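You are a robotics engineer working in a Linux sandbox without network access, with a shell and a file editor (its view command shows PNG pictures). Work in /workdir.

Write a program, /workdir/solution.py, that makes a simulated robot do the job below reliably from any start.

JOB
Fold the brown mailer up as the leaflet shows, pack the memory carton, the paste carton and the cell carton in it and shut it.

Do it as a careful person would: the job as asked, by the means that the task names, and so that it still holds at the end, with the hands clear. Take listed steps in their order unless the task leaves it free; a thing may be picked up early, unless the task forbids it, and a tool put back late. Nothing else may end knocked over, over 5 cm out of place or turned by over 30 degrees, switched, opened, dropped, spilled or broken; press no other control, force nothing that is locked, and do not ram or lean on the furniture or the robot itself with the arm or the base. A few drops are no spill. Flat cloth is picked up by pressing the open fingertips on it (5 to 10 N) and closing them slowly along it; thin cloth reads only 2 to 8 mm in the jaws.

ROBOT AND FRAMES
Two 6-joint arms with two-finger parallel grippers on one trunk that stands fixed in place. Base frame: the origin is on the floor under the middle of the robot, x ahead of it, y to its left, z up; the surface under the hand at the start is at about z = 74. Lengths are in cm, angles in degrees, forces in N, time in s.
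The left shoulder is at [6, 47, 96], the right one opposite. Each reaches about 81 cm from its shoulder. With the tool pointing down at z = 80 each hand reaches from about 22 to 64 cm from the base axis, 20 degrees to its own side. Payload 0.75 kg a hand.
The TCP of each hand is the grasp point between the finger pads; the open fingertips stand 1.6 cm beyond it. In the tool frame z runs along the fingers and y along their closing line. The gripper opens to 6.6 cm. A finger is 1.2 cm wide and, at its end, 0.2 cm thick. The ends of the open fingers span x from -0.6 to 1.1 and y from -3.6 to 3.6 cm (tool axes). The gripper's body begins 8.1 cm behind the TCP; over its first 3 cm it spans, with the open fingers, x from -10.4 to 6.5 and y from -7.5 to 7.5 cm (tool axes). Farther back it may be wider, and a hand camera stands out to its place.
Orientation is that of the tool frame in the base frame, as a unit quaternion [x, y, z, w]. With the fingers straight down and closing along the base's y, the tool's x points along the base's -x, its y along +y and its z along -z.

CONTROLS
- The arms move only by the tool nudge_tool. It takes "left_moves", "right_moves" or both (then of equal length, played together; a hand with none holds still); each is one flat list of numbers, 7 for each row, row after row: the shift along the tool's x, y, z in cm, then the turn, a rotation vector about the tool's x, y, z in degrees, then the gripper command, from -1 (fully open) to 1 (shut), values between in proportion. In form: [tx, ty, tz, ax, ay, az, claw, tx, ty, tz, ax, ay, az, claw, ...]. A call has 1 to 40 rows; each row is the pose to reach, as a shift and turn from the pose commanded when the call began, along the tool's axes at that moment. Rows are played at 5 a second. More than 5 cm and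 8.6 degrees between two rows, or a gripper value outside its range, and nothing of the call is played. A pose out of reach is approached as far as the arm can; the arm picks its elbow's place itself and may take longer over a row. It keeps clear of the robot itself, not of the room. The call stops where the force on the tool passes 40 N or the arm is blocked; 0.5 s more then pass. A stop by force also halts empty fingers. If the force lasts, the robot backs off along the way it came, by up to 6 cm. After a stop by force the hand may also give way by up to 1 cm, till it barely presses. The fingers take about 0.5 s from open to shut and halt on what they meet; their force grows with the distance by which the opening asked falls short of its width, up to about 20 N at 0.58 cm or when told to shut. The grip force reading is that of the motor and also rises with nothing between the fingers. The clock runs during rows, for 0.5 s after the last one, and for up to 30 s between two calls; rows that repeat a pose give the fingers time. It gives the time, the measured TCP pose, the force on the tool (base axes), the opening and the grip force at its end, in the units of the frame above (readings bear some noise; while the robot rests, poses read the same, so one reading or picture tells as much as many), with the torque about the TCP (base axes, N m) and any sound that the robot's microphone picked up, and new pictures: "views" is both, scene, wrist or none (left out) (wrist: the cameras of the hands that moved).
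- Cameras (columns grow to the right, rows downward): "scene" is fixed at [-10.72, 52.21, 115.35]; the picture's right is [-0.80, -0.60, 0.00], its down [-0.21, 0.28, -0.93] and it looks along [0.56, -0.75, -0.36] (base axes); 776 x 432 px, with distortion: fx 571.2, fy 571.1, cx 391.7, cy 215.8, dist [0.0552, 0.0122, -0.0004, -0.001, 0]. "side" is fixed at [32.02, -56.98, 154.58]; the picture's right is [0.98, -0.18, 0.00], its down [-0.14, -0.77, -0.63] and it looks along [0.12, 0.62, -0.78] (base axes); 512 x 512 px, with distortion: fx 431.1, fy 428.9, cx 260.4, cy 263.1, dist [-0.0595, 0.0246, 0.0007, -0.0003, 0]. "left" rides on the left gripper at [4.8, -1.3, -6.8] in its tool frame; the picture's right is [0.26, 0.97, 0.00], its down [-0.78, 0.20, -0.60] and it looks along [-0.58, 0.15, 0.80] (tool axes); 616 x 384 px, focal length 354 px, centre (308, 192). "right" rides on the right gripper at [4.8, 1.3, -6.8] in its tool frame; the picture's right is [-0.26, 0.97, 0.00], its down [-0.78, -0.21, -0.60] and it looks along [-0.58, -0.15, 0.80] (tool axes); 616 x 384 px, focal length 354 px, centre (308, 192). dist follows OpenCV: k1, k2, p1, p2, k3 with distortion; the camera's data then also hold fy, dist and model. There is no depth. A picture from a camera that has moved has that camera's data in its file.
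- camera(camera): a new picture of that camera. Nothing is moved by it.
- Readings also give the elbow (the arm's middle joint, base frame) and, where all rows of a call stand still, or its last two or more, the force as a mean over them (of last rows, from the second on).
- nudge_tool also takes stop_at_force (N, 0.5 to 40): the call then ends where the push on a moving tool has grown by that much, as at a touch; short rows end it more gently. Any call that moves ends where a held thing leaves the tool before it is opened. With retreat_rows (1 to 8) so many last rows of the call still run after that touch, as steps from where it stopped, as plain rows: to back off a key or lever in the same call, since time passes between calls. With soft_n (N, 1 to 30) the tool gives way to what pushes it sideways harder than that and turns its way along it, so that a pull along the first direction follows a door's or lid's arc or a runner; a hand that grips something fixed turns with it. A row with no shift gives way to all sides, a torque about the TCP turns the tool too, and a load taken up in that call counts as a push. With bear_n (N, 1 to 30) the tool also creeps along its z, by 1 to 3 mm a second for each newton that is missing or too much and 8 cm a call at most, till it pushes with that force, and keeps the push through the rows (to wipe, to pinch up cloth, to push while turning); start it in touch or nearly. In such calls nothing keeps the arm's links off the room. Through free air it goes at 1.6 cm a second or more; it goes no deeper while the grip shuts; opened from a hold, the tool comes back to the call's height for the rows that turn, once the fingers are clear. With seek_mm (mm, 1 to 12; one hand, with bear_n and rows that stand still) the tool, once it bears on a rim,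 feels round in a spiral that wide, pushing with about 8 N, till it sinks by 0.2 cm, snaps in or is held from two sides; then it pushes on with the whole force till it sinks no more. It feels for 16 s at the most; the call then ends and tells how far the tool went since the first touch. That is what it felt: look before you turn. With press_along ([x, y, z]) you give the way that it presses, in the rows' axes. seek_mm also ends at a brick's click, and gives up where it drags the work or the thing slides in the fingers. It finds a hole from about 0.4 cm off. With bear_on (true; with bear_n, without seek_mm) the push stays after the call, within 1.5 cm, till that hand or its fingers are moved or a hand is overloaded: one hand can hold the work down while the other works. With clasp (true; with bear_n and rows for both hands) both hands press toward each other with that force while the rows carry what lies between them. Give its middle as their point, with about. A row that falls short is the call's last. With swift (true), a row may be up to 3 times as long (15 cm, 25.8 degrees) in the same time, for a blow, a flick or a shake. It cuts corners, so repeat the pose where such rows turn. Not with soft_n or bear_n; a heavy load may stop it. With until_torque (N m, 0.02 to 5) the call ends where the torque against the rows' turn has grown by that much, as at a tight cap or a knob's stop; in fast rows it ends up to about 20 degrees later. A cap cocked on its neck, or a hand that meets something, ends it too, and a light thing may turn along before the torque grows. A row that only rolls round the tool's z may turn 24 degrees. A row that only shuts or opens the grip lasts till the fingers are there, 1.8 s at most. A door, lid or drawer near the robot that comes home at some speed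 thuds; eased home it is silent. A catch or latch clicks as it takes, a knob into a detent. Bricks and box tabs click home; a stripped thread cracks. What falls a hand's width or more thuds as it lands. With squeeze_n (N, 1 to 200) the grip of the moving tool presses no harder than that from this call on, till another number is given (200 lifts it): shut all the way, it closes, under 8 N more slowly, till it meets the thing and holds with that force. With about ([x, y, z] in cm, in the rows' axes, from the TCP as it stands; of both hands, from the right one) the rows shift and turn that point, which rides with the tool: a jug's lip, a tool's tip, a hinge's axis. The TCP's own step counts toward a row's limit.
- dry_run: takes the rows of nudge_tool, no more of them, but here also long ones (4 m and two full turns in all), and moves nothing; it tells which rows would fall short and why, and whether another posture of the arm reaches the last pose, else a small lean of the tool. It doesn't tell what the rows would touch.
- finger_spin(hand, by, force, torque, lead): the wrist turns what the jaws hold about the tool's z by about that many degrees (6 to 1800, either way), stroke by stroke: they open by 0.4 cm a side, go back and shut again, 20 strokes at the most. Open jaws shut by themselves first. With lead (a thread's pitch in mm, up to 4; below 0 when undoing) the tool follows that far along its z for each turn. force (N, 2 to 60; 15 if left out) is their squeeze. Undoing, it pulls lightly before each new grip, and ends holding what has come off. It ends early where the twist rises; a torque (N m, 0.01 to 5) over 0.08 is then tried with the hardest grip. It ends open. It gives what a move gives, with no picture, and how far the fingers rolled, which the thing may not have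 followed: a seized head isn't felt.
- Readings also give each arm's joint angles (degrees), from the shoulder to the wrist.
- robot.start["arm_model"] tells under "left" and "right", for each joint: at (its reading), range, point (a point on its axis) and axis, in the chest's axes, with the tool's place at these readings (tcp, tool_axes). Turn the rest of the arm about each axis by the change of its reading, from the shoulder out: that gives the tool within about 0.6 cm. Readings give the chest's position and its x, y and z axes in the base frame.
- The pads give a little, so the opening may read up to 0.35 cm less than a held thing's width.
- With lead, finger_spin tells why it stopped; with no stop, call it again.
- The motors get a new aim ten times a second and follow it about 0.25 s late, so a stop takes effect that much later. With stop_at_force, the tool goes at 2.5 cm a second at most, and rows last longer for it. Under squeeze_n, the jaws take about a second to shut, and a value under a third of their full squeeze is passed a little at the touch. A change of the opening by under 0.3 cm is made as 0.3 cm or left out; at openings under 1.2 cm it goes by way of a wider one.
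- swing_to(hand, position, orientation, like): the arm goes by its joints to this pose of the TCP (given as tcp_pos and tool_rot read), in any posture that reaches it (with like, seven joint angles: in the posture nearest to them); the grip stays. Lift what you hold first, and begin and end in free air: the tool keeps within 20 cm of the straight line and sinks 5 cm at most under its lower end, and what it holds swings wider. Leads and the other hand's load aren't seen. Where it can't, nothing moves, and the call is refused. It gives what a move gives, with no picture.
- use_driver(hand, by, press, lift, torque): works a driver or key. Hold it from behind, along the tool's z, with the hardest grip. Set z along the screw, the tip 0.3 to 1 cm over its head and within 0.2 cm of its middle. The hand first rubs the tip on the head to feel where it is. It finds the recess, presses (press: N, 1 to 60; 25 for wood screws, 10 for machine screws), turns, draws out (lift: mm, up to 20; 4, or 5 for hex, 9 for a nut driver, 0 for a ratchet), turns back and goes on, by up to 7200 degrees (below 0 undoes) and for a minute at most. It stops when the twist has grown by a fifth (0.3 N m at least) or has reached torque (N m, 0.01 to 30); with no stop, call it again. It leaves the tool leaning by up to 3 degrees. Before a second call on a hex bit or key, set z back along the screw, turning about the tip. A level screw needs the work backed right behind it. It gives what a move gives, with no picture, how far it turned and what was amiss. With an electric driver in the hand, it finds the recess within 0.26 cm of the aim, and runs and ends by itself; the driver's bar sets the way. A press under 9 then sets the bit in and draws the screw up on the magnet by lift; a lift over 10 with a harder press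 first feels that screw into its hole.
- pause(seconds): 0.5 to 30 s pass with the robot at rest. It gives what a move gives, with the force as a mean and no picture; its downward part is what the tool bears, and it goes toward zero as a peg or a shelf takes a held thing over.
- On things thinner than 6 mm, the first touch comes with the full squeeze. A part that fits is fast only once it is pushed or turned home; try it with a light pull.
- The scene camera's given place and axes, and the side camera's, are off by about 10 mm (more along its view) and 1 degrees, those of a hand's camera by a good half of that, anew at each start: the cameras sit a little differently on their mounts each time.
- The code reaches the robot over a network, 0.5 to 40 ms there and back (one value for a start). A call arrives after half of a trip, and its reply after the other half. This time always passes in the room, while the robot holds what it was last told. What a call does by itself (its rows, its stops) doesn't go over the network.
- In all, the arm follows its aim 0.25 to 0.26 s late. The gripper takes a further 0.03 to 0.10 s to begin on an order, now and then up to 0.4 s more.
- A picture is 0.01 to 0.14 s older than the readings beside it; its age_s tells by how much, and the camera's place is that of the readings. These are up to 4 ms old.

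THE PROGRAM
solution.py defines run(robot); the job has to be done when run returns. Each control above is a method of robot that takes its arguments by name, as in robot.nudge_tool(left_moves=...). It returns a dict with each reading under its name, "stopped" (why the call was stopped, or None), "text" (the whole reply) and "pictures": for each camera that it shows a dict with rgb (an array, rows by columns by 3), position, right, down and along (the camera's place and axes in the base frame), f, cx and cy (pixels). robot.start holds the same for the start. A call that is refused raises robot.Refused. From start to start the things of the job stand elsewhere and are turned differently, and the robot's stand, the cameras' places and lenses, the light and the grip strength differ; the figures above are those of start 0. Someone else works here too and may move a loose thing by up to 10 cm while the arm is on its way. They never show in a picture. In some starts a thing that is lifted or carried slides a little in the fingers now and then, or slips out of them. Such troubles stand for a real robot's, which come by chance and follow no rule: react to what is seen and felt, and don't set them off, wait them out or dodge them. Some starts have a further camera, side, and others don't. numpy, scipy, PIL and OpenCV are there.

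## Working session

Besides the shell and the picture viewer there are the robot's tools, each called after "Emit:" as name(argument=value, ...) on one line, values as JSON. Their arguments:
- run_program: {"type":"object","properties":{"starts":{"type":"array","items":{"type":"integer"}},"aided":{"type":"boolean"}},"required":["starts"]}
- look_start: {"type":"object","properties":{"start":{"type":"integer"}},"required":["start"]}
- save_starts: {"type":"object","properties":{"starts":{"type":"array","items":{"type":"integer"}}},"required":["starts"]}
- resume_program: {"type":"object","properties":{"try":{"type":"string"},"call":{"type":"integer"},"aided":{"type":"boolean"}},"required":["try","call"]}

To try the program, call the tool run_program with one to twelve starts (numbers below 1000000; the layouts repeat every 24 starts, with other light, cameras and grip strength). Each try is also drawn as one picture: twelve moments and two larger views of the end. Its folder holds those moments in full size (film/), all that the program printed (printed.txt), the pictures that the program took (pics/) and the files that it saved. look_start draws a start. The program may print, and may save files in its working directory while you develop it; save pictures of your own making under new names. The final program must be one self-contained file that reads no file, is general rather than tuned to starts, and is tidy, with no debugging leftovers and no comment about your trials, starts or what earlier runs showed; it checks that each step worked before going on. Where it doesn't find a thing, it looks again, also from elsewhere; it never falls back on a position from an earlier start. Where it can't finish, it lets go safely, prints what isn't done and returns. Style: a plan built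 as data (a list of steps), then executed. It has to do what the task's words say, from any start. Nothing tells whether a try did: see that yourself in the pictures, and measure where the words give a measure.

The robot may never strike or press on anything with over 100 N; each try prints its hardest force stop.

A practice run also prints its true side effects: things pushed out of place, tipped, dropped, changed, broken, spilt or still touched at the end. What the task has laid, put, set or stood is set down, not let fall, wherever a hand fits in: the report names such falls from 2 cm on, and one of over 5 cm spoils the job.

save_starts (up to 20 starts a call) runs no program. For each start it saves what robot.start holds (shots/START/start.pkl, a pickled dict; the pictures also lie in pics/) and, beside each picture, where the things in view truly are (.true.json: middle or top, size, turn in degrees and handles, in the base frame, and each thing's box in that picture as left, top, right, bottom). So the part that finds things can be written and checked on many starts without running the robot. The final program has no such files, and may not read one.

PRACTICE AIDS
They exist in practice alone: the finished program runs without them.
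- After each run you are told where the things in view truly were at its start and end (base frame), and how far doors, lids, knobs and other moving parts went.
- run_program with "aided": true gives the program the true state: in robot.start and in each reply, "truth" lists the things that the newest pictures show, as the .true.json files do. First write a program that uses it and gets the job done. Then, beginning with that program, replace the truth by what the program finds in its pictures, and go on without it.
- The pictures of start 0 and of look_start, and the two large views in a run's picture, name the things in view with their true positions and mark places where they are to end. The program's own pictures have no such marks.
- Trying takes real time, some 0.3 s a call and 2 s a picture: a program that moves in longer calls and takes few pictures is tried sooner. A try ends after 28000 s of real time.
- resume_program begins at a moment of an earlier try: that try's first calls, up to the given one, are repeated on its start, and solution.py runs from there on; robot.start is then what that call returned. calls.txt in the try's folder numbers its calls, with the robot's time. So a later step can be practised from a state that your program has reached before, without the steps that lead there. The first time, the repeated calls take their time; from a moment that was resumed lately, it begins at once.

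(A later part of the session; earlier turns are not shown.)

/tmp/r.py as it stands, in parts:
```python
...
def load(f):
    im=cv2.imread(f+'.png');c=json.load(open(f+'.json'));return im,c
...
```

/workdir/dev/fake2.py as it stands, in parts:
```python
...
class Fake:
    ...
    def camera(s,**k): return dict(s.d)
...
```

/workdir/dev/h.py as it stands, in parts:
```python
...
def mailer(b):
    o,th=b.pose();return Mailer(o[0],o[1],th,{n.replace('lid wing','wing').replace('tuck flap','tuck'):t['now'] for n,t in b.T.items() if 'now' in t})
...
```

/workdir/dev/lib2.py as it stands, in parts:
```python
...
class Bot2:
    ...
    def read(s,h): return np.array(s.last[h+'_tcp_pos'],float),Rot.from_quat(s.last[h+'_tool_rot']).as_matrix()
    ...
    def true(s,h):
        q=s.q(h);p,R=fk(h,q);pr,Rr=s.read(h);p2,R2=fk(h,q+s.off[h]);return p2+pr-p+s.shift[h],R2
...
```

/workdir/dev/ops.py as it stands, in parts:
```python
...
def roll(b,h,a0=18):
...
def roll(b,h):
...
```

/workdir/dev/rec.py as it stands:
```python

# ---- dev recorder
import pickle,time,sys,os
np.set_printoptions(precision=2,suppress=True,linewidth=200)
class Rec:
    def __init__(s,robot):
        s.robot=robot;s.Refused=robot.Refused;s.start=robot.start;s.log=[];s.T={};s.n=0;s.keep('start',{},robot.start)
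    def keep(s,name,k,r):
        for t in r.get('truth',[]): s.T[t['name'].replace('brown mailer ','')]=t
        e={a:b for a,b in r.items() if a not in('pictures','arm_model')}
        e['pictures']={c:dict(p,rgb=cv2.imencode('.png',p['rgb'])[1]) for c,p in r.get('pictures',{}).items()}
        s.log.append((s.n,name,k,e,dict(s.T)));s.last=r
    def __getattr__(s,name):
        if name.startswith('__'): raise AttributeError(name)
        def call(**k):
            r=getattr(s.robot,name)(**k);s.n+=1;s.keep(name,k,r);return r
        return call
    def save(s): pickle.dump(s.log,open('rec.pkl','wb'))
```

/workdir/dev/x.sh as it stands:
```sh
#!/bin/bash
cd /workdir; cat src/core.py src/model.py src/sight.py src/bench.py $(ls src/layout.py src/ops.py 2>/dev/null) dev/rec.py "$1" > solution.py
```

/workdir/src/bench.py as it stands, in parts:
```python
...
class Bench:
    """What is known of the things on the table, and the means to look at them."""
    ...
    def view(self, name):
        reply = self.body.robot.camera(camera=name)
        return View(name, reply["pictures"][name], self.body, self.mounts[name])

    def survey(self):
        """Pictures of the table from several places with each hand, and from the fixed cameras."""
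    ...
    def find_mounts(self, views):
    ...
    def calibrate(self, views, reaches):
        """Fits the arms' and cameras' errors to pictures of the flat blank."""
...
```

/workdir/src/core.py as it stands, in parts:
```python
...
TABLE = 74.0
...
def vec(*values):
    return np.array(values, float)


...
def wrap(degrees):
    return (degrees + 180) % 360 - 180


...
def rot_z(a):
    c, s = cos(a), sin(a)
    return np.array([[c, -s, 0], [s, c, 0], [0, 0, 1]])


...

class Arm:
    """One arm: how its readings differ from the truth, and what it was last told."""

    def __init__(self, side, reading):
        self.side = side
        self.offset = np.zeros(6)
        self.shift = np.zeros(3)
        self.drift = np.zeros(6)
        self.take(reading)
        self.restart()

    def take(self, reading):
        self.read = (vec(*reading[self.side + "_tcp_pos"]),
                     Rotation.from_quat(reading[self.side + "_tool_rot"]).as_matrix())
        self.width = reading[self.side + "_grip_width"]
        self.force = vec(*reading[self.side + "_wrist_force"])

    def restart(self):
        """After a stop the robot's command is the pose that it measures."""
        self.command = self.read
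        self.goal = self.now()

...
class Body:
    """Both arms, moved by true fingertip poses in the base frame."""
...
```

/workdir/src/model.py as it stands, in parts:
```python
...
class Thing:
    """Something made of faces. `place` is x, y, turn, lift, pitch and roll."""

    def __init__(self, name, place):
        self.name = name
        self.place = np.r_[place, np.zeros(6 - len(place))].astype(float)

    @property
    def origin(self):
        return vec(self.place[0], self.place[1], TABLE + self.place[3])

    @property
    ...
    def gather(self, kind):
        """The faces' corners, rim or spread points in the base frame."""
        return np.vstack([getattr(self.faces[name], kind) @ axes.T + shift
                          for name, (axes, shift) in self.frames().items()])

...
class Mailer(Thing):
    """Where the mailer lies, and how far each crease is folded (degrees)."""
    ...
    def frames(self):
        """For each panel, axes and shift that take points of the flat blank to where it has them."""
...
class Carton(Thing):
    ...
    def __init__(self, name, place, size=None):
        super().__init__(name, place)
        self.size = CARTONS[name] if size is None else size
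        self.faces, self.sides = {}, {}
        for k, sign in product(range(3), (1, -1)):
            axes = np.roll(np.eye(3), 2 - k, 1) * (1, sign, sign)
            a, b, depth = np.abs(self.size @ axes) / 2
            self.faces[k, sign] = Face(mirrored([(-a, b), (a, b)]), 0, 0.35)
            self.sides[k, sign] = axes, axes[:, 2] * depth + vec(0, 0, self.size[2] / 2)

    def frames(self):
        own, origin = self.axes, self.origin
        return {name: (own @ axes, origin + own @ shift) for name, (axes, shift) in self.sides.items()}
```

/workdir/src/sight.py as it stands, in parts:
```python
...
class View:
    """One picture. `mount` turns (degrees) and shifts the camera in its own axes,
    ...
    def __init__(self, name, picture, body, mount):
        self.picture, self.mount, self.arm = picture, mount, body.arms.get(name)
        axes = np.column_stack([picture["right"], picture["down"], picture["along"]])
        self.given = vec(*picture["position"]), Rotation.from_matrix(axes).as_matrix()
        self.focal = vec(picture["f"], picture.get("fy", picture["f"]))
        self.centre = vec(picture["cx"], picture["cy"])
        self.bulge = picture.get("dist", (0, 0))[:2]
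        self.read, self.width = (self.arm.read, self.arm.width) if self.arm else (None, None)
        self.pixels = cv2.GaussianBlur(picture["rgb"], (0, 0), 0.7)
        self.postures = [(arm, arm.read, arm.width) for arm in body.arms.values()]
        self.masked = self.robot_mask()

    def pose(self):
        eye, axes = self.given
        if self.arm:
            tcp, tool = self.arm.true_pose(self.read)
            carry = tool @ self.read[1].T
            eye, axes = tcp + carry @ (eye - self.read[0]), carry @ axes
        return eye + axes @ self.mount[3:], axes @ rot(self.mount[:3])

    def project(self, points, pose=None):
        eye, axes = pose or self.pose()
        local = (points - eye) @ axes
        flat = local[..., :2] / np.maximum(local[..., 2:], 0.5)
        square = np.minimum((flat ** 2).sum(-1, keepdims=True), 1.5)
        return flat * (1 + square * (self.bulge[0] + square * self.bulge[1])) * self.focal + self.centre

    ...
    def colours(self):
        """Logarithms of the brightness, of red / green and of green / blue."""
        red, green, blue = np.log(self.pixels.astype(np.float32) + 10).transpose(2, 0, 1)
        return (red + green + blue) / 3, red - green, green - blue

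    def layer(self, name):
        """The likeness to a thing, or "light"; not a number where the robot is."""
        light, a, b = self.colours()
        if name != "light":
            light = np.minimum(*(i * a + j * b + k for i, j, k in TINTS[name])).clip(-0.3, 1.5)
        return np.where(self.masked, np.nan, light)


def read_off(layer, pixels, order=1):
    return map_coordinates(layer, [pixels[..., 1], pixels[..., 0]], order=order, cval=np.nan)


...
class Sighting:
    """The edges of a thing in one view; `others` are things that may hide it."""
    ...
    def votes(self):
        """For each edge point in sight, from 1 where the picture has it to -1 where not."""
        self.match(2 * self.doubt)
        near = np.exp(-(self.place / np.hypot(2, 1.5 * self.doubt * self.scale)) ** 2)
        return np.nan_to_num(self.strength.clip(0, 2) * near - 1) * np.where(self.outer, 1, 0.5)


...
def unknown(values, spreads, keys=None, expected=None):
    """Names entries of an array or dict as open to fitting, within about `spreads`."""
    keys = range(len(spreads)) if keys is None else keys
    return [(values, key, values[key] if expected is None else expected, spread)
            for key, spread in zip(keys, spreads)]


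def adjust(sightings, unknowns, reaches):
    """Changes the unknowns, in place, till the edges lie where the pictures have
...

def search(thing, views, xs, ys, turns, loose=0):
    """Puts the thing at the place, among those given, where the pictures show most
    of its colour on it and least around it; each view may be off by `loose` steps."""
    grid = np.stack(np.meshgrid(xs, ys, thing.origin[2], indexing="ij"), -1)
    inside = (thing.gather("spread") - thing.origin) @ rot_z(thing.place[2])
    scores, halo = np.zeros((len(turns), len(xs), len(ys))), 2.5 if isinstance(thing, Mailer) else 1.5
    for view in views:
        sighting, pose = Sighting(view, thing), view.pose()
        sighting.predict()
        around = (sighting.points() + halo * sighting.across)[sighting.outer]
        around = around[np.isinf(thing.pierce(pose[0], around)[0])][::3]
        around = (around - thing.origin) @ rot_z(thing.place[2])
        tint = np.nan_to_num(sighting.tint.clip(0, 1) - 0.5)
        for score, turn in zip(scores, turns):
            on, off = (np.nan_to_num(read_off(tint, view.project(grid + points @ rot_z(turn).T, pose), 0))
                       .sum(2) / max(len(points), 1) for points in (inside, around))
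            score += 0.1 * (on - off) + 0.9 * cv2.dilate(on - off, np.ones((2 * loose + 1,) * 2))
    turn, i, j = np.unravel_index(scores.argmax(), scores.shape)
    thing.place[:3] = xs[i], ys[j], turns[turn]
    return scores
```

Emit:
run_program(starts=[0,21,3,15], aided=true)

```text
start 0: the program ran to its end; ended at 159 s after 82 calls; force stops 0; side effects: none; picture: runs/062_start0/film.png
truly, at the start (base frame, cm): brown mailer middle [33.9, -15.0, 74.1], turned -105.0 degrees; memory carton middle [50.4, 12.8, 74.8], turned 21.0 degrees; brown mailer inside top [34.2, -15.1, 74.3], turned -105.0 degrees; paste carton middle [37.6, 14.4, 74.9], turned -171.0 degrees; cell carton middle [57.0, -0.1, 74.8], turned 2.0 degrees; brown mailer front wall middle [25.9, -12.8, 74.1], turned to 0.0 degrees (shut 90.0, open 0.0); brown mailer right outer wall middle [30.7, -26.6, 74.1], turned to -0.0 degrees (shut 90.0, open 0.0); brown mailer right front ear middle [23.2, -23.2, 74.1], turned to -0.0 degrees (shut 90.0, open 0.0); brown mailer back wall middle [41.9, -17.2, 74.1], turned to -0.0 degrees (shut 90.0, open 0.0); brown mailer left inner wall middle [38.8, 3.2, 74.1], turned to -0.0 degrees (shut 90.0, open 0.0); brown mailer right wall top middle [29.8, -29.9, 74.1], turned to -0.0 degrees (shut 90.0, open 0.0); brown mailer right back ear middle [38.9, -27.5, 74.1], turned to 0.0 degrees (shut 90.0, open 0.0); brown mailer left wall top middle [37.9, -0.1, 74.1], turned to -0.0 degrees (shut 90.0, open 0.0); brown mailer left outer wall middle [37.0, -3.4, 74.1], turned to -0.0 degrees (shut 90.0, open 0.0); brown mailer left front ear middle [28.8, -2.5, 74.1], turned to -0.0 degrees (shut 90.0, open 0.0); brown mailer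 right inner wall middle [28.9, -33.2, 74.1], turned to -0.0 degrees (shut 90.0, open 0.0)
truly, at the end (base frame, cm): brown mailer middle [33.9, -15.0, 74.2], turned -105.0 degrees; memory carton middle [50.4, 12.8, 74.8], turned 21.0 degrees; brown mailer inside top [34.3, -15.1, 74.3], turned -105.0 degrees; paste carton middle [37.6, 14.4, 74.9], turned -171.0 degrees; cell carton middle [57.0, -0.1, 74.8], turned 2.0 degrees; brown mailer back wall middle [41.9, -17.2, 74.1], turned to 0.0 degrees (shut 90.0, open 0.0); brown mailer lid middle [49.8, -19.4, 74.2], turned to 0.1 degrees (shut 90.0, open 0.0); brown mailer left back ear middle [44.6, -6.8, 74.2], turned to 0.1 degrees (shut 90.0, open 0.0); brown mailer right back ear middle [38.9, -27.6, 74.2], turned to 0.1 degrees (shut 90.0, open 0.0); brown mailer left lid wing middle [52.4, -9.7, 74.2], turned to 0.0 degrees (shut 90.0, open 0.0); brown mailer right lid wing middle [47.1, -29.0, 74.2], turned to 0.0 degrees (shut 90.0, open 0.0); brown mailer left outer wall middle [37.0, -3.5, 74.2], turned to 0.0 degrees (shut 90.0, open 0.0); brown mailer right outer wall middle [30.7, -26.6, 74.2], turned to 0.0 degrees (shut 90.0, open 0.0); brown mailer tuck flap middle [57.2, -21.4, 74.2], turned to -0.0 degrees (shut 90.0, open 0.0); brown mailer front wall middle [25.9, -12.9, 74.2], turned to 0.0 degrees (shut 90.0, open 0.0); brown mailer left wall top middle [37.9, -0.1, 74.2], turned to 0.6 degrees (shut 90.0, open 0.0)
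truly, parts that move: brown mailer front wall turns from 90 (shut) to 0 (open) degrees: 0 at the start, 0 to 0 on the way, 0 at the end; brown mailer right outer wall turns from 90 (shut) to 0 (open) degrees: -0 at the start, -0 to -0 on the way, 0 at the end; brown mailer right front ear turns from 90 (shut) to 0 (open) degrees: -0 at the start, -0 to -0 on the way, 0 at the end; brown mailer back wall turns from 90 (shut) to 0 (open) degrees: -0 at the start, -0 to -0 on the way, 0 at the end; brown mailer left inner wall turns from 90 (shut) to 0 (open) degrees: -0 at the start, -0 to -0 on the way, -0 at the end; brown mailer right wall top turns from 90 (shut) to 0 (open) degrees: -0 at the start, -0 to -0 on the way, -0 at the end; brown mailer right back ear turns from 90 (shut) to 0 (open) degrees: 0 at the start, 0 to 0.1 on the way, 0.1 at the end; brown mailer left wall top turns from 90 (shut) to 0 (open) degrees: -0 at the start, -0 to 0.6 on the way, 0.6 at the end
['stopped', 'text', 'taken', 'truth', 'pictures']
search [ 0.1 -1.   3. ] fit [-0.46  0.19 -0.63] votes [0.2 0.7 0.7 0.8 0.8 0.5 0.5 0.2 0.1 0.4 0.1 0.4 0.2 0.3 0.5 0.3 0.6 0.4 0.7 0.3]
left [ 0.13  0.06  0.32 -0.27  1.11  0.48] [ 0.15 -0.14  0.25]
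right [ 0.05  0.08 -0.05 -0.6   1.27  2.13] [-0.1   0.41 -0.07]
left touch [0.02 0.07 0.03 0.36 0.19 0.03]
right touch [-0.18 -0.16 -0.13  0.17 -0.03 -0.24]
real 159 robot 159.0

start 21: the program ran to its end; ended at 142 s after 72 calls; force stops 0; side effects: none; picture: runs/062_start21/film.png
truly, at the start (base frame, cm): brown mailer middle [37.4, -30.7, 74.1], turned -78.0 degrees; memory carton middle [28.0, -1.7, 74.8], turned 27.0 degrees; brown mailer inside top [37.8, -30.6, 74.3], turned -78.0 degrees; paste carton middle [51.2, -3.7, 74.9], turned 102.0 degrees; cell carton middle [59.6, -4.8, 74.8], turned -177.0 degrees; brown mailer right front ear middle [31.7, -42.9, 74.1], turned to -0.0 degrees (shut 90.0, open 0.0); brown mailer right outer wall middle [39.9, -42.4, 74.1], turned to -0.0 degrees (shut 90.0, open 0.0); brown mailer front wall middle [29.3, -32.5, 74.1], turned to 0.0 degrees (shut 90.0, open 0.0); brown mailer right wall top middle [40.7, -45.8, 74.1], turned to -0.0 degrees (shut 90.0, open 0.0); brown mailer right inner wall middle [41.4, -49.1, 74.1], turned to -0.0 degrees (shut 90.0, open 0.0); brown mailer right back ear middle [47.6, -39.5, 74.1], turned to 0.0 degrees (shut 90.0, open 0.0); brown mailer back wall middle [45.5, -28.9, 74.1], turned to -0.0 degrees (shut 90.0, open 0.0); brown mailer left front ear middle [27.1, -21.9, 74.1], turned to -0.0 degrees (shut 90.0, open 0.0); brown mailer left outer wall middle [34.8, -19.0, 74.1], turned to -0.0 degrees (shut 90.0, open 0.0); brown mailer right lid wing middle [55.6, -37.0, 74.1], turned to 0.0 degrees (shut 90.0, open 0.0); brown mailer left back ear middle [43.1, -18.4, 74.1], turned to 0.0 degrees (shut 90.0, open 0.0)
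truly, at the end (base frame, cm): brown mailer middle [38.0, -31.8, 74.2], turned -77.0 degrees; memory carton middle [28.1, -1.8, 74.8], turned 27.0 degrees; brown mailer inside top [38.4, -31.7, 74.3], turned -77.0 degrees; paste carton middle [51.2, -3.7, 74.9], turned 102.0 degrees; cell carton middle [59.6, -4.8, 74.8], turned -177.0 degrees; brown mailer left outer wall middle [35.3, -20.1, 74.2], turned to -0.0 degrees (shut 90.0, open 0.0); brown mailer left wall top middle [34.5, -16.7, 74.2], turned to 0.8 degrees (shut 90.0, open 0.0); brown mailer left inner wall middle [33.8, -13.4, 74.2], turned to 0.1 degrees (shut 90.0, open 0.0); brown mailer left back ear middle [43.5, -19.5, 74.2], turned to 0.0 degrees (shut 90.0, open 0.0); brown mailer left front ear middle [27.6, -23.2, 74.2], turned to 0.0 degrees (shut 90.0, open 0.0); brown mailer back wall middle [46.1, -30.0, 74.2], turned to -0.0 degrees (shut 90.0, open 0.0); brown mailer front wall middle [29.9, -33.7, 74.2], turned to 0.0 degrees (shut 90.0, open 0.0); brown mailer left lid wing middle [51.8, -18.4, 74.2], turned to 0.0 degrees (shut 90.0, open 0.0); brown mailer lid middle [54.0, -28.2, 74.2], turned to -0.0 degrees (shut 90.0, open 0.0); brown mailer right back ear middle [48.3, -40.5, 74.2], turned to 0.0 degrees (shut 90.0, open 0.0); brown mailer right outer wall middle [40.6, -43.5, 74.2], turned to 0.0 degrees (shut 90.0, open 0.0)
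truly, parts that move: brown mailer right front ear turns from 90 (shut) to 0 (open) degrees: -0 at the start, -0 to -0 on the way, 0 at the end; brown mailer right outer wall turns from 90 (shut) to 0 (open) degrees: -0 at the start, -0 to -0 on the way, 0 at the end; brown mailer front wall turns from 90 (shut) to 0 (open) degrees: 0 at the start, 0 to 0 on the way, 0 at the end; brown mailer right wall top turns from 90 (shut) to 0 (open) degrees: -0 at the start, -0 to -0 on the way, -0 at the end; brown mailer right inner wall turns from 90 (shut) to 0 (open) degrees: -0 at the start, -0 to -0 on the way, -0 at the end; brown mailer right back ear turns from 90 (shut) to 0 (open) degrees: 0 at the start, 0 to 0 on the way, 0 at the end; brown mailer back wall turns from 90 (shut) to 0 (open) degrees: -0 at the start, -0 to -0 on the way, -0 at the end; brown mailer left front ear turns from 90 (shut) to 0 (open) degrees: -0 at the start, -0 to -0 on the way, 0 at the end
search [0.6 0.7 0. ] fit [0.01 0.62 0.31] votes [0.3 0.8 0.5 0.3 0.6 0.8 0.5 0.5 0.  0.4 0.1 0.6 0.1 0.3 0.4 0.2 0.7 0.3 0.7 0.2]
left [ 0.11 -0.05  0.34 -0.57 -1.15 -1.93] [-0.15  0.11  0.16]
right [-0.32  0.11 -0.42  2.15  0.68  1.02] [ 0.21  0.06 -0.16]
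left touch [0.13 0.16 0.23 0.44]
right touch [-0.18 -0.1  -0.13  0.18 -0.07 -0.2 ]
real 150 robot 142.3

start 3: the program ran to its end; ended at 77 s after 40 calls; force stops 1, the hardest at 52 N; side effects: wj mailer is still touched; picture: runs/062_start3/film.png
truly, at the start (base frame, cm): brown mailer middle [41.8, -16.0, 74.1], turned 123.0 degrees; memory carton middle [35.2, 18.8, 74.8], turned -90.0 degrees; brown mailer inside top [41.4, -16.2, 74.3], turned 123.0 degrees; paste carton middle [58.5, 9.2, 74.9], turned -135.0 degrees; cell carton middle [46.0, 19.9, 74.8], turned -157.0 degrees; brown mailer right back ear middle [29.1, -11.4, 74.1], turned to 0.0 degrees (shut 90.0, open 0.0); brown mailer right lid wing middle [22.5, -16.5, 74.1], turned to 0.0 degrees (shut 90.0, open 0.0); brown mailer right inner wall middle [31.6, -0.1, 74.1], turned to -0.0 degrees (shut 90.0, open 0.0); brown mailer right outer wall middle [35.3, -5.9, 74.1], turned to -0.0 degrees (shut 90.0, open 0.0); brown mailer right wall top middle [33.4, -3.0, 74.1], turned to -0.0 degrees (shut 90.0, open 0.0); brown mailer right front ear middle [42.8, -2.5, 74.1], turned to -0.0 degrees (shut 90.0, open 0.0); brown mailer back wall middle [34.8, -20.5, 74.1], turned to -0.0 degrees (shut 90.0, open 0.0); brown mailer lid middle [27.9, -24.9, 74.1], turned to -0.0 degrees (shut 90.0, open 0.0); brown mailer tuck flap middle [21.4, -29.1, 74.1], turned to -0.0 degrees (shut 90.0, open 0.0); brown mailer front wall middle [48.7, -11.5, 74.1], turned to 0.0 degrees (shut 90.0, open 0.0); brown mailer left back ear middle [40.7, -29.5, 74.1], turned to 0.0 degrees (shut 90.0, open 0.0)
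truly, at the end (base frame, cm): brown mailer middle [42.1, -15.7, 74.1], turned 123.0 degrees; memory carton middle [35.2, 18.8, 74.8], turned -90.0 degrees; brown mailer inside top [41.7, -15.9, 74.3], turned 123.0 degrees; paste carton middle [58.5, 9.2, 74.9], turned -135.0 degrees; cell carton middle [46.0, 19.9, 74.8], turned -157.0 degrees; brown mailer back wall middle [35.1, -20.2, 74.2], turned to 0.1 degrees (shut 90.0, open 0.0); brown mailer left back ear middle [41.0, -29.1, 74.2], turned to 0.0 degrees (shut 90.0, open 0.0); brown mailer right back ear middle [29.4, -11.1, 74.2], turned to 0.1 degrees (shut 90.0, open 0.0); brown mailer front wall middle [49.0, -11.2, 74.2], turned to 0.1 degrees (shut 90.0, open 0.0); brown mailer lid middle [28.2, -24.6, 74.2], turned to -0.1 degrees (shut 90.0, open 0.0); brown mailer left outer wall middle [48.6, -25.8, 74.1], turned to 0.0 degrees (shut 90.0, open 0.0); brown mailer right outer wall middle [35.6, -5.6, 74.2], turned to 0.1 degrees (shut 90.0, open 0.0); brown mailer left lid wing middle [33.7, -33.0, 74.2], turned to 0.0 degrees (shut 90.0, open 0.0); brown mailer left wall top middle [50.5, -28.7, 74.2], turned to 0.0 degrees (shut 90.0, open 0.0); brown mailer right lid wing middle [22.8, -16.2, 74.2], turned to -0.0 degrees (shut 90.0, open 0.0); brown mailer left front ear middle [54.7, -20.3, 74.2], turned to 0.0 degrees (shut 90.0, open 0.0)
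truly, parts that move: brown mailer right back ear turns from 90 (shut) to 0 (open) degrees: 0 at the start, 0 to 0.1 on the way, 0.1 at the end; brown mailer right lid wing turns from 90 (shut) to 0 (open) degrees: 0 at the start, 0 to 0 on the way, -0 at the end; brown mailer right inner wall turns from 90 (shut) to 0 (open) degrees: -0 at the start, -0 to -0 on the way, -0 at the end; brown mailer right outer wall turns from 90 (shut) to 0 (open) degrees: -0 at the start, -0 to 0.1 on the way, 0.1 at the end; brown mailer right wall top turns from 90 (shut) to 0 (open) degrees: -0 at the start, -0 to -0 on the way, -0 at the end; brown mailer right front ear turns from 90 (shut) to 0 (open) degrees: -0 at the start, -0 to -0 on the way, 0 at the end; brown mailer back wall turns from 90 (shut) to 0 (open) degrees: -0 at the start, -0 to 0.1 on the way, 0.1 at the end; brown mailer lid turns from 90 (shut) to 0 (open) degrees: -0 at the start, -0.1 to -0 on the way, -0.1 at the end
search [ -3.8  -2.  119. ] fit [ -2.8   -2.34 127.46] votes [ 0.3  0.6  0.4  0.5  0.6  0.4 -0.6 -0.3 -0.1 -0.7 -0.  -0.4 -0.1 -0.3 -0.4 -0.2 -0.5 -0.4 -0.6 -0.2]
left [-1.54  0.17  0.57  0.16 -0.85 -1.64] [-0.02  1.83 -0.03]
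right [-0.65 -2.01 -1.26 -0.35  1.53 -5.64] [-0.08 -0.9   0.14]
left touch [-0.11  0.05  0.31]
FAILED stopped in row 6 (right hand): the force on the tool passed its limit at 52 N (the readings are from after the stop); the commanded pose is now the measured one
real 98 robot 77.4

start 15: the program ran to its end; ended at 113 s after 57 calls; force stops 0; side effects: none; picture: runs/062_start15/film.png
truly, at the start (base frame, cm): brown mailer middle [41.4, -34.8, 74.1], turned -9.0 degrees; memory carton middle [55.9, -1.8, 74.8], turned -12.0 degrees; brown mailer inside top [41.5, -34.4, 74.3], turned -9.0 degrees; paste carton middle [37.5, 3.6, 74.9], turned -156.0 degrees; cell carton middle [25.9, -9.2, 74.8], turned -34.0 degrees; brown mailer front wall middle [40.2, -43.0, 74.1], turned to 0.0 degrees (shut 90.0, open 0.0); brown mailer left front ear middle [29.6, -41.3, 74.1], turned to -0.0 degrees (shut 90.0, open 0.0); brown mailer right front ear middle [50.8, -44.5, 74.1], turned to -0.0 degrees (shut 90.0, open 0.0); brown mailer left outer wall middle [29.6, -33.0, 74.1], turned to -0.0 degrees (shut 90.0, open 0.0); brown mailer right outer wall middle [53.3, -36.6, 74.1], turned to -0.0 degrees (shut 90.0, open 0.0); brown mailer back wall middle [42.7, -26.6, 74.1], turned to -0.0 degrees (shut 90.0, open 0.0); brown mailer left wall top middle [26.1, -32.5, 74.1], turned to -0.0 degrees (shut 90.0, open 0.0); brown mailer left back ear middle [32.0, -25.1, 74.1], turned to 0.0 degrees (shut 90.0, open 0.0); brown mailer right wall top middle [56.8, -37.2, 74.1], turned to -0.0 degrees (shut 90.0, open 0.0); brown mailer right back ear middle [53.3, -28.4, 74.1], turned to 0.0 degrees (shut 90.0, open 0.0); brown mailer left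 inner wall middle [22.8, -32.0, 74.1], turned to -0.0 degrees (shut 90.0, open 0.0)
truly, at the end (base frame, cm): brown mailer middle [41.4, -34.8, 74.1], turned -9.0 degrees; memory carton middle [55.9, -1.8, 74.8], turned -12.0 degrees; brown mailer inside top [41.5, -34.5, 74.3], turned -9.0 degrees; paste carton middle [37.5, 3.6, 74.9], turned -156.0 degrees; cell carton middle [25.9, -9.2, 74.8], turned -34.0 degrees; brown mailer lid middle [43.9, -18.6, 74.2], turned to -0.0 degrees (shut 90.0, open 0.0); brown mailer back wall middle [42.7, -26.6, 74.2], turned to 0.0 degrees (shut 90.0, open 0.0); brown mailer tuck flap middle [45.1, -10.9, 74.2], turned to 0.1 degrees (shut 90.0, open 0.0); brown mailer right lid wing middle [53.8, -20.1, 74.2], turned to 0.2 degrees (shut 90.0, open 0.0); brown mailer left lid wing middle [34.0, -17.1, 74.2], turned to 0.2 degrees (shut 90.0, open 0.0); brown mailer right back ear middle [53.3, -28.4, 74.2], turned to 0.1 degrees (shut 90.0, open 0.0); brown mailer left back ear middle [32.0, -25.2, 74.2], turned to 0.1 degrees (shut 90.0, open 0.0); brown mailer right outer wall middle [53.3, -36.7, 74.2], turned to 0.0 degrees (shut 90.0, open 0.0); brown mailer left outer wall middle [29.5, -33.0, 74.2], turned to 0.0 degrees (shut 90.0, open 0.0); brown mailer right wall top middle [56.7, -37.2, 74.2], turned to -0.0 degrees (shut 90.0, open 0.0); brown mailer left wall top middle [26.1, -32.5, 74.2], turned to -0.0 degrees (shut 90.0, open 0.0)
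truly, parts that move: brown mailer front wall turns from 90 (shut) to 0 (open) degrees: 0 at the start, 0 to 0 on the way, 0 at the end; brown mailer left front ear turns from 90 (shut) to 0 (open) degrees: -0 at the start, -0 to -0 on the way, 0 at the end; brown mailer right front ear turns from 90 (shut) to 0 (open) degrees: -0 at the start, -0 to -0 on the way, 0 at the end; brown mailer left outer wall turns from 90 (shut) to 0 (open) degrees: -0 at the start, -0 to -0 on the way, 0 at the end; brown mailer right outer wall turns from 90 (shut) to 0 (open) degrees: -0 at the start, -0 to -0 on the way, 0 at the end; brown mailer back wall turns from 90 (shut) to 0 (open) degrees: -0 at the start, -0 to -0 on the way, 0 at the end; brown mailer left wall top turns from 90 (shut) to 0 (open) degrees: -0 at the start, -0 to -0 on the way, -0 at the end; brown mailer left back ear turns from 90 (shut) to 0 (open) degrees: 0 at the start, 0 to 0.1 on the way, 0.1 at the end
search [ 0.6  0.8 -5. ] fit [-0.46 -0.26  0.07] votes [0.3 0.7 0.6 0.8 0.9 0.7 0.6 0.4 0.1 0.9 0.1 0.5 0.1 0.2 0.5 0.2 0.7 0.4 0.7 0.2]
left [-0.29  0.16 -0.46  2.43  1.4  -0.41] [ 0.39  0.11 -0.21]
right [ 0.52  0.    0.35 -2.72  0.26 -1.2 ] [-0.21  0.08 -0.03]
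left touch [-0.21]
right touch [-0.11 -0.1  -0.07  0.2   0.02 -0.13]
real 126 robot 113.2
```

```bash
cd /workdir
cat > dev/v.py <<'E'
# offline vision harness
import pickle,json,glob,sys,time,os
for f in('core','model','sight','bench','layout','ops'):
    if os.path.exists(f'/workdir/src/{f}.py'): exec(compile(open(f'/workdir/src/{f}.py').read(),f,'exec'))
np.set_printoptions(precision=2,suppress=True,linewidth=200)
class Rb:
    def __init__(s,d): s.start=d
def shot(s):
    d=pickle.load(open(f'/workdir/shots/{s}/start.pkl','rb'));T={}
    for f in glob.glob(f'/workdir/shots/{s}/pics/*.true.json'):
        for t in json.load(open(f))['things']: T[t['name']]=t
    return d,T
class Replay:
    "gives back the recorded replies in order"
    class Refused(Exception): pass
    def __init__(s,run): s.log=pickle.load(open(glob.glob(f'/workdir/runs/{run}/rec.pkl')[0],'rb'));s.i=0;s.start=s.get(0)
    def get(s,i):
        n,name,k,e,s.T=s.log[i];return dict(e,pictures={c:dict(p,rgb=cv2.imdecode(p['rgb'],1)) for c,p in e['pictures'].items()})
    def __getattr__(s,name):
        if name.startswith('__'): raise AttributeError(name)
        def call(**k):
            s.i+=1;assert s.log[s.i][1]==name,(s.i,name,s.log[s.i][1]);return s.get(s.i)
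        return call
def true_place(T,n='brown mailer'): t=T[n];return vec(*t['centre'][:2],t['yaw']+90*(n=='brown mailer'))
def overlay(*S,scale=1):
    v=S[0].view;im=v.picture['rgb'][:,:,::-1].copy();im[v.masked]=im[v.masked]*.7+(40,0,40)
    im=cv2.resize(im,None,fx=scale,fy=scale,interpolation=cv2.INTER_CUBIC if scale>1 else cv2.INTER_AREA)
    for s in S:
        vt=s.votes()
        for p,k,o,st in zip(s.pixels,vt,s.outer,s.strength):
            if np.abs(p).max()<3000: cv2.circle(im,tuple(((p+.5)*scale).astype(int)),1 if scale<=1 else 2,(255,0,0) if np.isnan(st) else ((0,255,0) if o else (0,255,255)) if k>0 else (0,0,255),-1)
    return im
def tile(ims,n,out='/tmp/m.png'):
    H=max(i.shape[0] for i in ims);W=max(i.shape[1] for i in ims);ims=[cv2.copyMakeBorder(i,0,H-i.shape[0],0,W-i.shape[1],0) for i in ims]
    while len(ims)%n: ims.append(np.zeros_like(ims[0]))
    cv2.imwrite(out,np.vstack([np.hstack(ims[i:i+n]) for i in range(0,len(ims),n)]))
E
cat > /tmp/t.py <<'E'
exec(open('/workdir/dev/v.py').read())
r=Replay('062_start3');B=Bench(r);V=B.survey();B.find_mounts(V);B.mailer.place[:3]=true_place(r.T)+(1,1,3)
t0=time.time();B.calibrate(V,(6,5,4,3,2,1.5,1,.7,.5,.4));print(time.time()-t0,np.array([g.votes().mean() for g in B.gauges]).round(1))
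G=B.gauges;F={id(g.view):g for g in G[:6]}
tile([overlay(g,*([F[id(g.view)]] if id(g.view) in F else []),scale=.75 if g.view.arm else .58) for g in G[6:18]],4)
E
python3 /tmp/t.py
```

```text
4.665521860122681 [0.3 0.6 0.6 0.7 0.7 0.3 0.8 0.2 0.  0.6 0.1 0.4 0.1 0.2 0.3 0.2 0.5 0.3 0.8 0.3]
```

View /tmp/m.png

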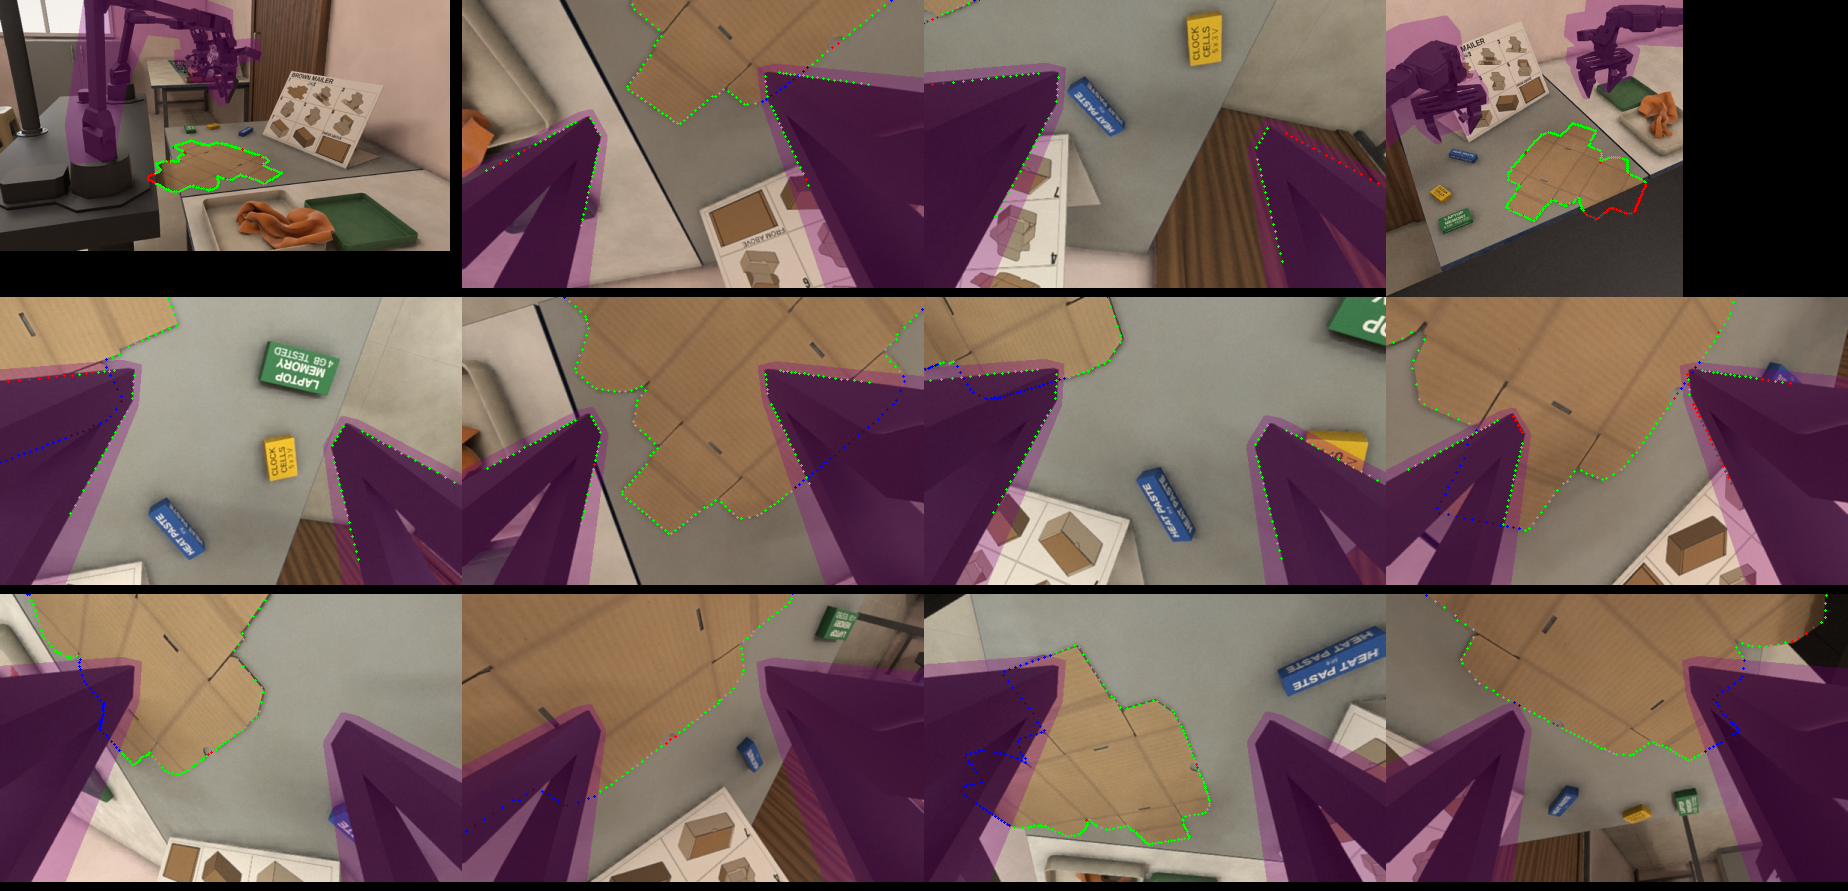

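```bash
cd /workdir && python3 - <<'E'
s=open('/workdir/src/sight.py').read()
s=s.replace('''        axes = np.column_stack([picture["right"], picture["down"], picture["along"]])
        self.given = vec(*picture["position"]), Rotation.from_matrix(axes).as_matrix()
''','''        self.given = camera_pose(picture)
''').replace('''        self.read, self.width = (self.arm.read, self.arm.width) if self.arm else (None, None)
''','''        if self.arm:
            tool = self.given[1] @ self.arm.lens[1].T
            self.read = self.arm.read = self.given[0] - tool @ self.arm.lens[0], tool
            self.width = self.arm.width
''')
s=s.replace('''        tint = np.nan_to_num(sighting.tint.clip(0, 1) - 0.5)
        for score, turn in zip(scores, turns):
            on, off = (np.nan_to_num(read_off(tint, view.project(grid + points @ rot_z(turn).T, pose), 0))
                       .sum(2) / max(len(points), 1) for points in (inside, around))
''','''        tint = (sighting.tint / 0.8).clip(0, 1)
        for score, turn in zip(scores, turns):
            on, off = (np.nan_to_num(read_off(tint, view.project(grid + points @ rot_z(turn).T, pose), 0) - even)
                       .sum(2) / max(len(points), 1) for points, even in ((inside, 0.5), (around, 0)))
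''')
open('/workdir/src/sight.py','w').write(s)
s=open('/workdir/src/core.py').read()
s=s.replace('''        self.take(reading)
        self.restart()
''','''        self.take(reading)
        self.restart()
        (tcp, tool), (eye, axes) = self.read, camera_pose(reading["pictures"][side])
        self.lens = tool.T @ (eye - tcp), tool.T @ axes
''',1).replace('''class Arm:
''','''def camera_pose(picture):
    axes = np.column_stack([picture["right"], picture["down"], picture["along"]])
    return vec(*picture["position"]), Rotation.from_matrix(axes).as_matrix()


class Arm:
''')
open('/workdir/src/core.py','w').write(s)
E
cat > /tmp/t.py <<'E'
exec(open('/workdir/dev/v.py').read())
tu=np.arange(-180,180,10.)
def go(s,V,t):
    t1=time.time();m=Mailer((42,-15,0));sc=search(m,V,np.arange(26,66,2.),np.arange(-46,16,2.),tu,1)
    sc=sc.max((1,2));print(s,sc.max().round(2),(sc[abs(wrap(tu-m.place[2]))>40].max()/sc.max()).round(2),wrap(m.place[:3]-t).round(),round(time.time()-t1),end=' | ')
for s in(0,21,3,15):
    r=Replay(f'062_start{s}');B=Bench(r);V=B.survey();go(s,V,true_place(r.T))
print()
for s in range(24):
    d,T=shot(s);b=Body(Rb(d));go(s,[View(c,p,b,np.zeros(6)) for c,p in d['pictures'].items() if c!='side'],true_place(T))
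E
python3 /tmp/t.py
```

```text
0 2.85 0.5 [ 0. -1.  5.] 8 | 21 2.27 0.39 [ 1.  3. -2.] 8 | 3 1.54 0.88 [ -4.  -2. 117.] 8 | 15 2.07 0.63 [ 1.  1. -1.] 8 | 
0 0.69 0.36 [ 2. -1.  5.] 2 | 1 0.69 0.28 [ 1.  2. -1.] 2 | 2 0.6 0.33 [-1.  0.  1.] 2 | 3 0.22 0.79 [ -6.   0. 117.] 2 | 4 0.87 0.33 [ 2.  1. -1.] 2 | 5 0.41 0.86 [  1.  -9. 103.] 2 | 6 0.63 0.35 [ 2.  1. -2.] 2 | 7 0.72 0.39 [ 1. -2.  0.] 2 | 8 0.58 0.42 [-2. -0.  5.] 2 | 9 0.62 0.43 [ 1.  1. -3.] 2 | 10 0.44 0.76 [ 2.  2. -6.] 2 | 11 0.54 0.57 [ 3. -1. -7.] 2 | 12 0.85 0.29 [ 0.  0. -5.] 2 | 13 0.89 0.38 [ 1.  1. -1.] 2 | 14 0.65 0.36 [ 2.  1. -3.] 2 | 15 0.33 0.83 [   1.    3. -121.] 2 | 16 0.29 0.82 [-1.  3.  1.] 2 | 17 0.57 0.23 [-0.  1.  0.] 2 | 18 0.14 -0.53 [-1. -1.  4.] 2 | 19 0.42 0.91 [ 0.  2. -3.] 2 | 20 0.56 0.29 [ 2. -0.  3.] 1 | 21 0.29 0.66 [ 1.  1. -2.] 1 | 22 0.65 0.49 [-2. -1.  0.] 1 | 23 0.38 0.99 [-0. -2. -3.] 2 | 
```

```bash
cd /workdir && python3 - <<'E'
s=open('/workdir/src/sight.py').read()
i=s.index('def search(')
s=s[:i]+'''def search(thing, views, xs, ys, turns):
    """Puts the thing at the place, among those given, where the pictures show most
    of its colour on it and least around it. Gives that place's score."""
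    grid = np.stack(np.meshgrid(xs, ys, thing.origin[2], indexing="ij"), -1)
    inside = (thing.gather("spread") - thing.origin) @ rot_z(thing.place[2])
    scores = np.zeros((len(turns), len(xs), len(ys)))
    for view in views:
        tint, pose = (view.layer(thing.name) / 0.8).clip(0, 1), view.pose()
        for score, turn in zip(scores, turns):
            on, off = (np.nan_to_num(read_off(tint, view.project(grid + points @ rot_z(turn).T, pose), 0) - even)
                       .sum(2) / max(len(points), 1) for points, even in ((inside, 0.5), (thing.halo, 0)))
            score += (on - off + cv2.dilate(on - off, np.ones((3, 3)))) / 2
    turn, i, j = np.unravel_index(scores.argmax(), scores.shape)
    thing.place[:] = xs[i], ys[j], turns[turn], 0, 0, 0
    return scores
'''
open('/workdir/src/sight.py','w').write(s)
s=open('/workdir/src/model.py').read()
s=s.replace('''lift, pitch and roll."""
''','''lift, pitch and roll."""
    halo = np.zeros((0, 3))
''').replace('''        self.faces, self.sides = {}, {}
''','''        self.faces, self.sides = {}, {}
        self.halo = np.array([(self.size / 2 + (2, 2, 0)) * (i, j, 1) for i, j in product((-1, 0, 1), repeat=2) if i or j])
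''')
open('/workdir/src/model.py','w').write(s)
E
sed -i 's/,tu,1)/,tu)/' /tmp/t.py; python3 /tmp/t.py
```

```text
0 3.3 0.9 [ 0. -1.  5.] 4 | 21 2.84 0.85 [ 1.  1. -2.] 4 | 3 3.57 0.89 [ 0. -2. -3.] 4 | 15 2.52 0.86 [ 1.  1. -1.] 4 | 
0 0.81 0.91 [ 2. -1.  5.] 1 | 1 0.92 0.92 [ 1.  0. -1.] 1 | 2 0.79 0.92 [-1. -2.  1.] 1 | 3 0.93 0.91 [ 2. -2. -3.] 1 | 4 1.0 0.88 [ 4.  1. -1.] 1 | 5 0.84 0.92 [ 1. -3.  3.] 1 | 6 0.84 0.88 [ 2.  1. -2.] 1 | 7 0.78 0.8 [ 1. -2.  0.] 1 | 8 0.61 0.86 [-2. -0.  5.] 1 | 9 0.72 0.86 [ 1.  1. -3.] 1 | 10 0.65 0.91 [-2.  0.  4.] 1 | 11 0.74 0.88 [ 1. -3.  3.] 1 | 12 0.98 0.86 [ 0. -2.  5.] 1 | 13 0.9 0.79 [ 1.  1. -1.] 1 | 14 0.79 0.9 [ 2. -1.  7.] 1 | 15 0.51 0.97 [ 1. -5. -1.] 1 | 16 0.98 0.9 [ 1. -1.  1.] 1 | 17 1.03 0.89 [-0.  1.  0.] 1 | 18 0.2 0.64 [ 1.  1. -6.] 1 | 19 0.98 0.89 [ 0.  2. -3.] 1 | 20 0.88 0.91 [ 2. -0.  3.] 1 | 21 0.43 0.97 [ 1.  3. -2.] 1 | 22 0.95 0.87 [-0. -1.  0.] 1 | 23 0.74 0.94 [ 2. -2.  7.] 1 | 
```

```bash
cd /workdir && cat > src/layout.py <<'E'


# ---------------------------------------------------------------- room on the table
# Maps are arrays over CELLS, the table's plane in steps of GRAIN.

GRAIN = 0.5
CELLS = np.stack(np.meshgrid(np.arange(8, 92, GRAIN), np.arange(-72, 44, GRAIN), TABLE, indexing="ij"), -1)[:, :, 0]


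def grown(area, margin):
    return cv2.distanceTransform((~area).astype(np.uint8), cv2.DIST_L2, 5) * GRAIN <= margin


def covered(*outlines):
    """The cells within any of these convex outlines."""
    area = np.zeros(CELLS.shape[:2], np.uint8)
    for outline in outlines:
        corners = np.rint((outline - CELLS[0, 0])[:, 1::-1] / GRAIN).astype(np.int32)
        cv2.fillConvexPoly(area, cv2.convexHull(corners), 1)
    return area > 0


def footprint(thing):
    return covered(*(thing.faces[name].corners @ axes.T + shift for name, (axes, shift) in thing.frames().items()))


def bare_table(views, things):
    """The even grey surface that the things lie on, as far as the pictures show it."""
    taken = np.any([footprint(thing) for thing in things], 0)
    seeds = grown(taken, 5) & ~grown(taken, 2)
    yes, no = np.zeros((2, *seeds.shape))
    for view in views:
        eye, axes = view.pose()
        pixels = view.project(CELLS)
        layers = np.array([read_off(cv2.GaussianBlur(layer, (0, 0), 1.2), pixels) for layer in view.colours()])
        corners = [thing.gather("corners") for thing in things if isinstance(thing, Carton)]
        hidden = covered(*(eye + (c - eye) * (TABLE - eye[2]) / (c[:, 2:] - eye[2]) for c in corners))
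        seen = np.isfinite(read_off(view.layer("light"), pixels)) & ((CELLS - eye) @ axes[:, 2] > 3)
        seen &= ~grown(taken | hidden, 1.5)
        if (seen & seeds).sum() < 150:
            continue
        off = np.abs(layers - np.median(layers[:, seen & seeds], 1)[:, None, None])
        slope = np.hypot(*np.gradient(layers[0]))
        alike = seen & (off[0] < 0.5) & (off[1] < 0.06) & (off[2] < 0.06) & ~grown(slope > 0.035, 0.5)
        parts = cv2.connectedComponents(alike.astype(np.uint8), connectivity=4)[1]
        table = alike & (np.bincount(parts[seeds], minlength=parts.max() + 1) > 15)[parts]
        weight = seen * (eye[2] - TABLE) / np.linalg.norm(CELLS - eye, axis=2) ** 2
        yes, no = yes + weight * grown(table, 0.75), no + weight * ~grown(table, 0.75)
    return yes, no
E
cat > /tmp/t.py <<'E'
exec(open('/workdir/dev/v.py').read())
ims=[];D={}
def prep(s,B,V,T):
    B.find_mounts(V);B.mailer.place[:3]=true_place(T);B.calibrate(V,(5,3,2,1,.5));o=[];t0=time.time()
    for n,c in B.cartons.items():
        sc=search(c,V,np.arange(20,74,1.5),np.arange(-58,38,1.5),np.arange(0,180,22.5)).max()
        S=[Sighting(v,c) for v in V];adjust(S,unknown(c.place,(3,3,40)),(2,1.5,1,.7,.5,.3))
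        if n+' carton' in T: e=c.place[:3]-true_place(T,n+' carton');e[2]=wrap(2*e[2])/2;o+=[round(sc,1),e.round(1)]
    print(s,*o,round(time.time()-t0));B.gauges=[];B.body.robot=None;B.body.reply=None;D[s]=(B,V,T)
for s in(0,21,3,15):
    r=Replay(f'062_start{s}');B=Bench(r);V=B.survey();prep(f'r{s}',B,V,r.T)
for s in range(24):
    d,T=shot(s);B=Bench(Rb(d));prep(s,B,[View(c,p,B.body,B.mounts[c]) for c,p in d['pictures'].items()],T)
pickle.dump(D,open('/tmp/D.pkl','wb'))
E
python3 /tmp/t.py
```

```text
r0 1.0 [-0.2 -0.1 -0.1] 0.9 [-0.2 -0.   0.2] 1.9 [-0.4 -0.1 -0.9] 6
r21 0.5 [-0.   0.4  0.4] 2.0 [ 0.   0.4 -0.5] 1.5 [-0.   0.4  0.3] 6
r3 0.3 [0.1 0.  0.6] 1.9 [-0.1  0.2  0.3] 1.8 [0.1 0.  0.4] 6
r15 1.0 [-0.4 -0.5 -0.8] 1.9 [-0.3 -0.4 -0.7] 1.1 [-0.4 -0.3 -1.6] 6
0 0.5 [ 0.1 -0.2 -1.1] 0.4 [ 0.1 -0.1  0.3] 0.2 [-0.1 -0.  -1.7] 2
1 0.3 [ 0.1 -0.1  0.4] 0.3 [-0.2 -0.   2.7] 1.1 [-0.6  0.8  2.6] 2
2 0.6 [-0.2 -0.6  0.3] 0.5 [-0.  -0.4  0.5] 1.0 [-0.1 -0.4 -1.2] 2
3 0.3 [ 0.2 -0.4 -0.8] 0.4 [ 0.  -0.1  3.6] 0.9 [ 0.1 -0.3 -2.5] 2
4 0.5 [ 0.  -0.2 -0.3] 0.4 [-0.1 -0.2 -1.4] 0.8 [-0.1 -0.2  0.6] 2
5 0.2 [-0.6 -0.2  1.2] 0.9 [-0.6  0.2 -0.4] 1.0 [-0.6  0.1 -1.6] 2
6 0.6 [-0.3 -0.4 -0.1] 0.8 [-0.4 -0.4 -0.3] 1.0 [-0.2 -0.3 -0.2] 2
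7 0.5 [ 0.4 -1.2 -9. ] 0.4 [ 0.6 -1.5 -0.6] 0.6 [ 0.3 -1.7  2.1] 2
8 0.8 [-0.2 -0.4  0.4] 0.6 [-0.3 -0.2  0.5] 0.8 [-0.3 -0.1  1.8] 2
9 0.3 [-0.2 -0.4  1.2] 0.7 [-0.2 -0.4  0.5] 1.3 [-0.2 -0.3  1. ] 2
10 0.7 [ 0.4 -0.6  0.5] 0.6 [ 0.3 -0.4 -1.4] 1.1 [ 0.3 -0.5 -0.8] 2
11 0.3 [-0.1  0.3 -0.9] 0.4 [ 0.1  0.1 -0.9] 0.9 [-0.1 -0.4 -4.9] 2
12 0.5 [-0.   0.5  0.9] 0.7 [0.1 0.7 0. ] 0.9 [-0.1  0.8 -0.2] 2
13 0.7 [-0.5 -1.   0.6] 0.4 [-0.6 -1.1 -0.2] 0.5 [-0.6 -1.  -3.3] 2
14 0.5 [ 0.  -0.4 -0.1] 0.3 [-0.2 -0.7  1.1] 0.7 [-0.1 -0.5 -0.1] 2
15 0.4 [ 0.6 -0.5 -0.2] 0.6 [ 0.3 -0.3 -1. ] 0.7 [ 0.2 -0.2 -6.2] 2
16 0.6 [-0.2 -0.3  0.4] 0.4 [-0.2 -0.1  4. ] 1.1 [-0.3 -0.1  2. ] 2
17 0.2 [-0.1 -0.4  0.3] 0.2 [-0.2 -0.4 -0.5] 0.9 [-0.2 -0.5  3.4] 2
18 0.5 [ 0.3  1.  -0.3] 0.3 [-0.3  1.7 -2.5] 0.2 [ 0.1  1.1 29.3] 2
19 0.7 [-1.   0.6  0.1] 0.5 [-0.8  0.3  1.1] 0.9 [-0.7  0.1 -0.3] 2
20 0.5 [-0.2 -0.9 -0.5] 0.4 [-0.4 -0.7 -0.5] 1.0 [-0.2 -0.8 -1.4] 2
21 0.2 [ 0.2 -0.2 -1.4] 0.5 [ 0.1 -0.3 -0.2] 0.6 [ 0.1 -0.8 75.3] 2
22 0.5 [-0.1  0.   0.2] 0.3 [-0.2 -0.1  0.8] 0.8 [-0.3 -0.   0.5] 2
23 0.5 [0.  0.3 0.2] 0.5 [-0.1  0.4 -1.5] 0.8 [  0.2  -0.  -12.2] 2
```

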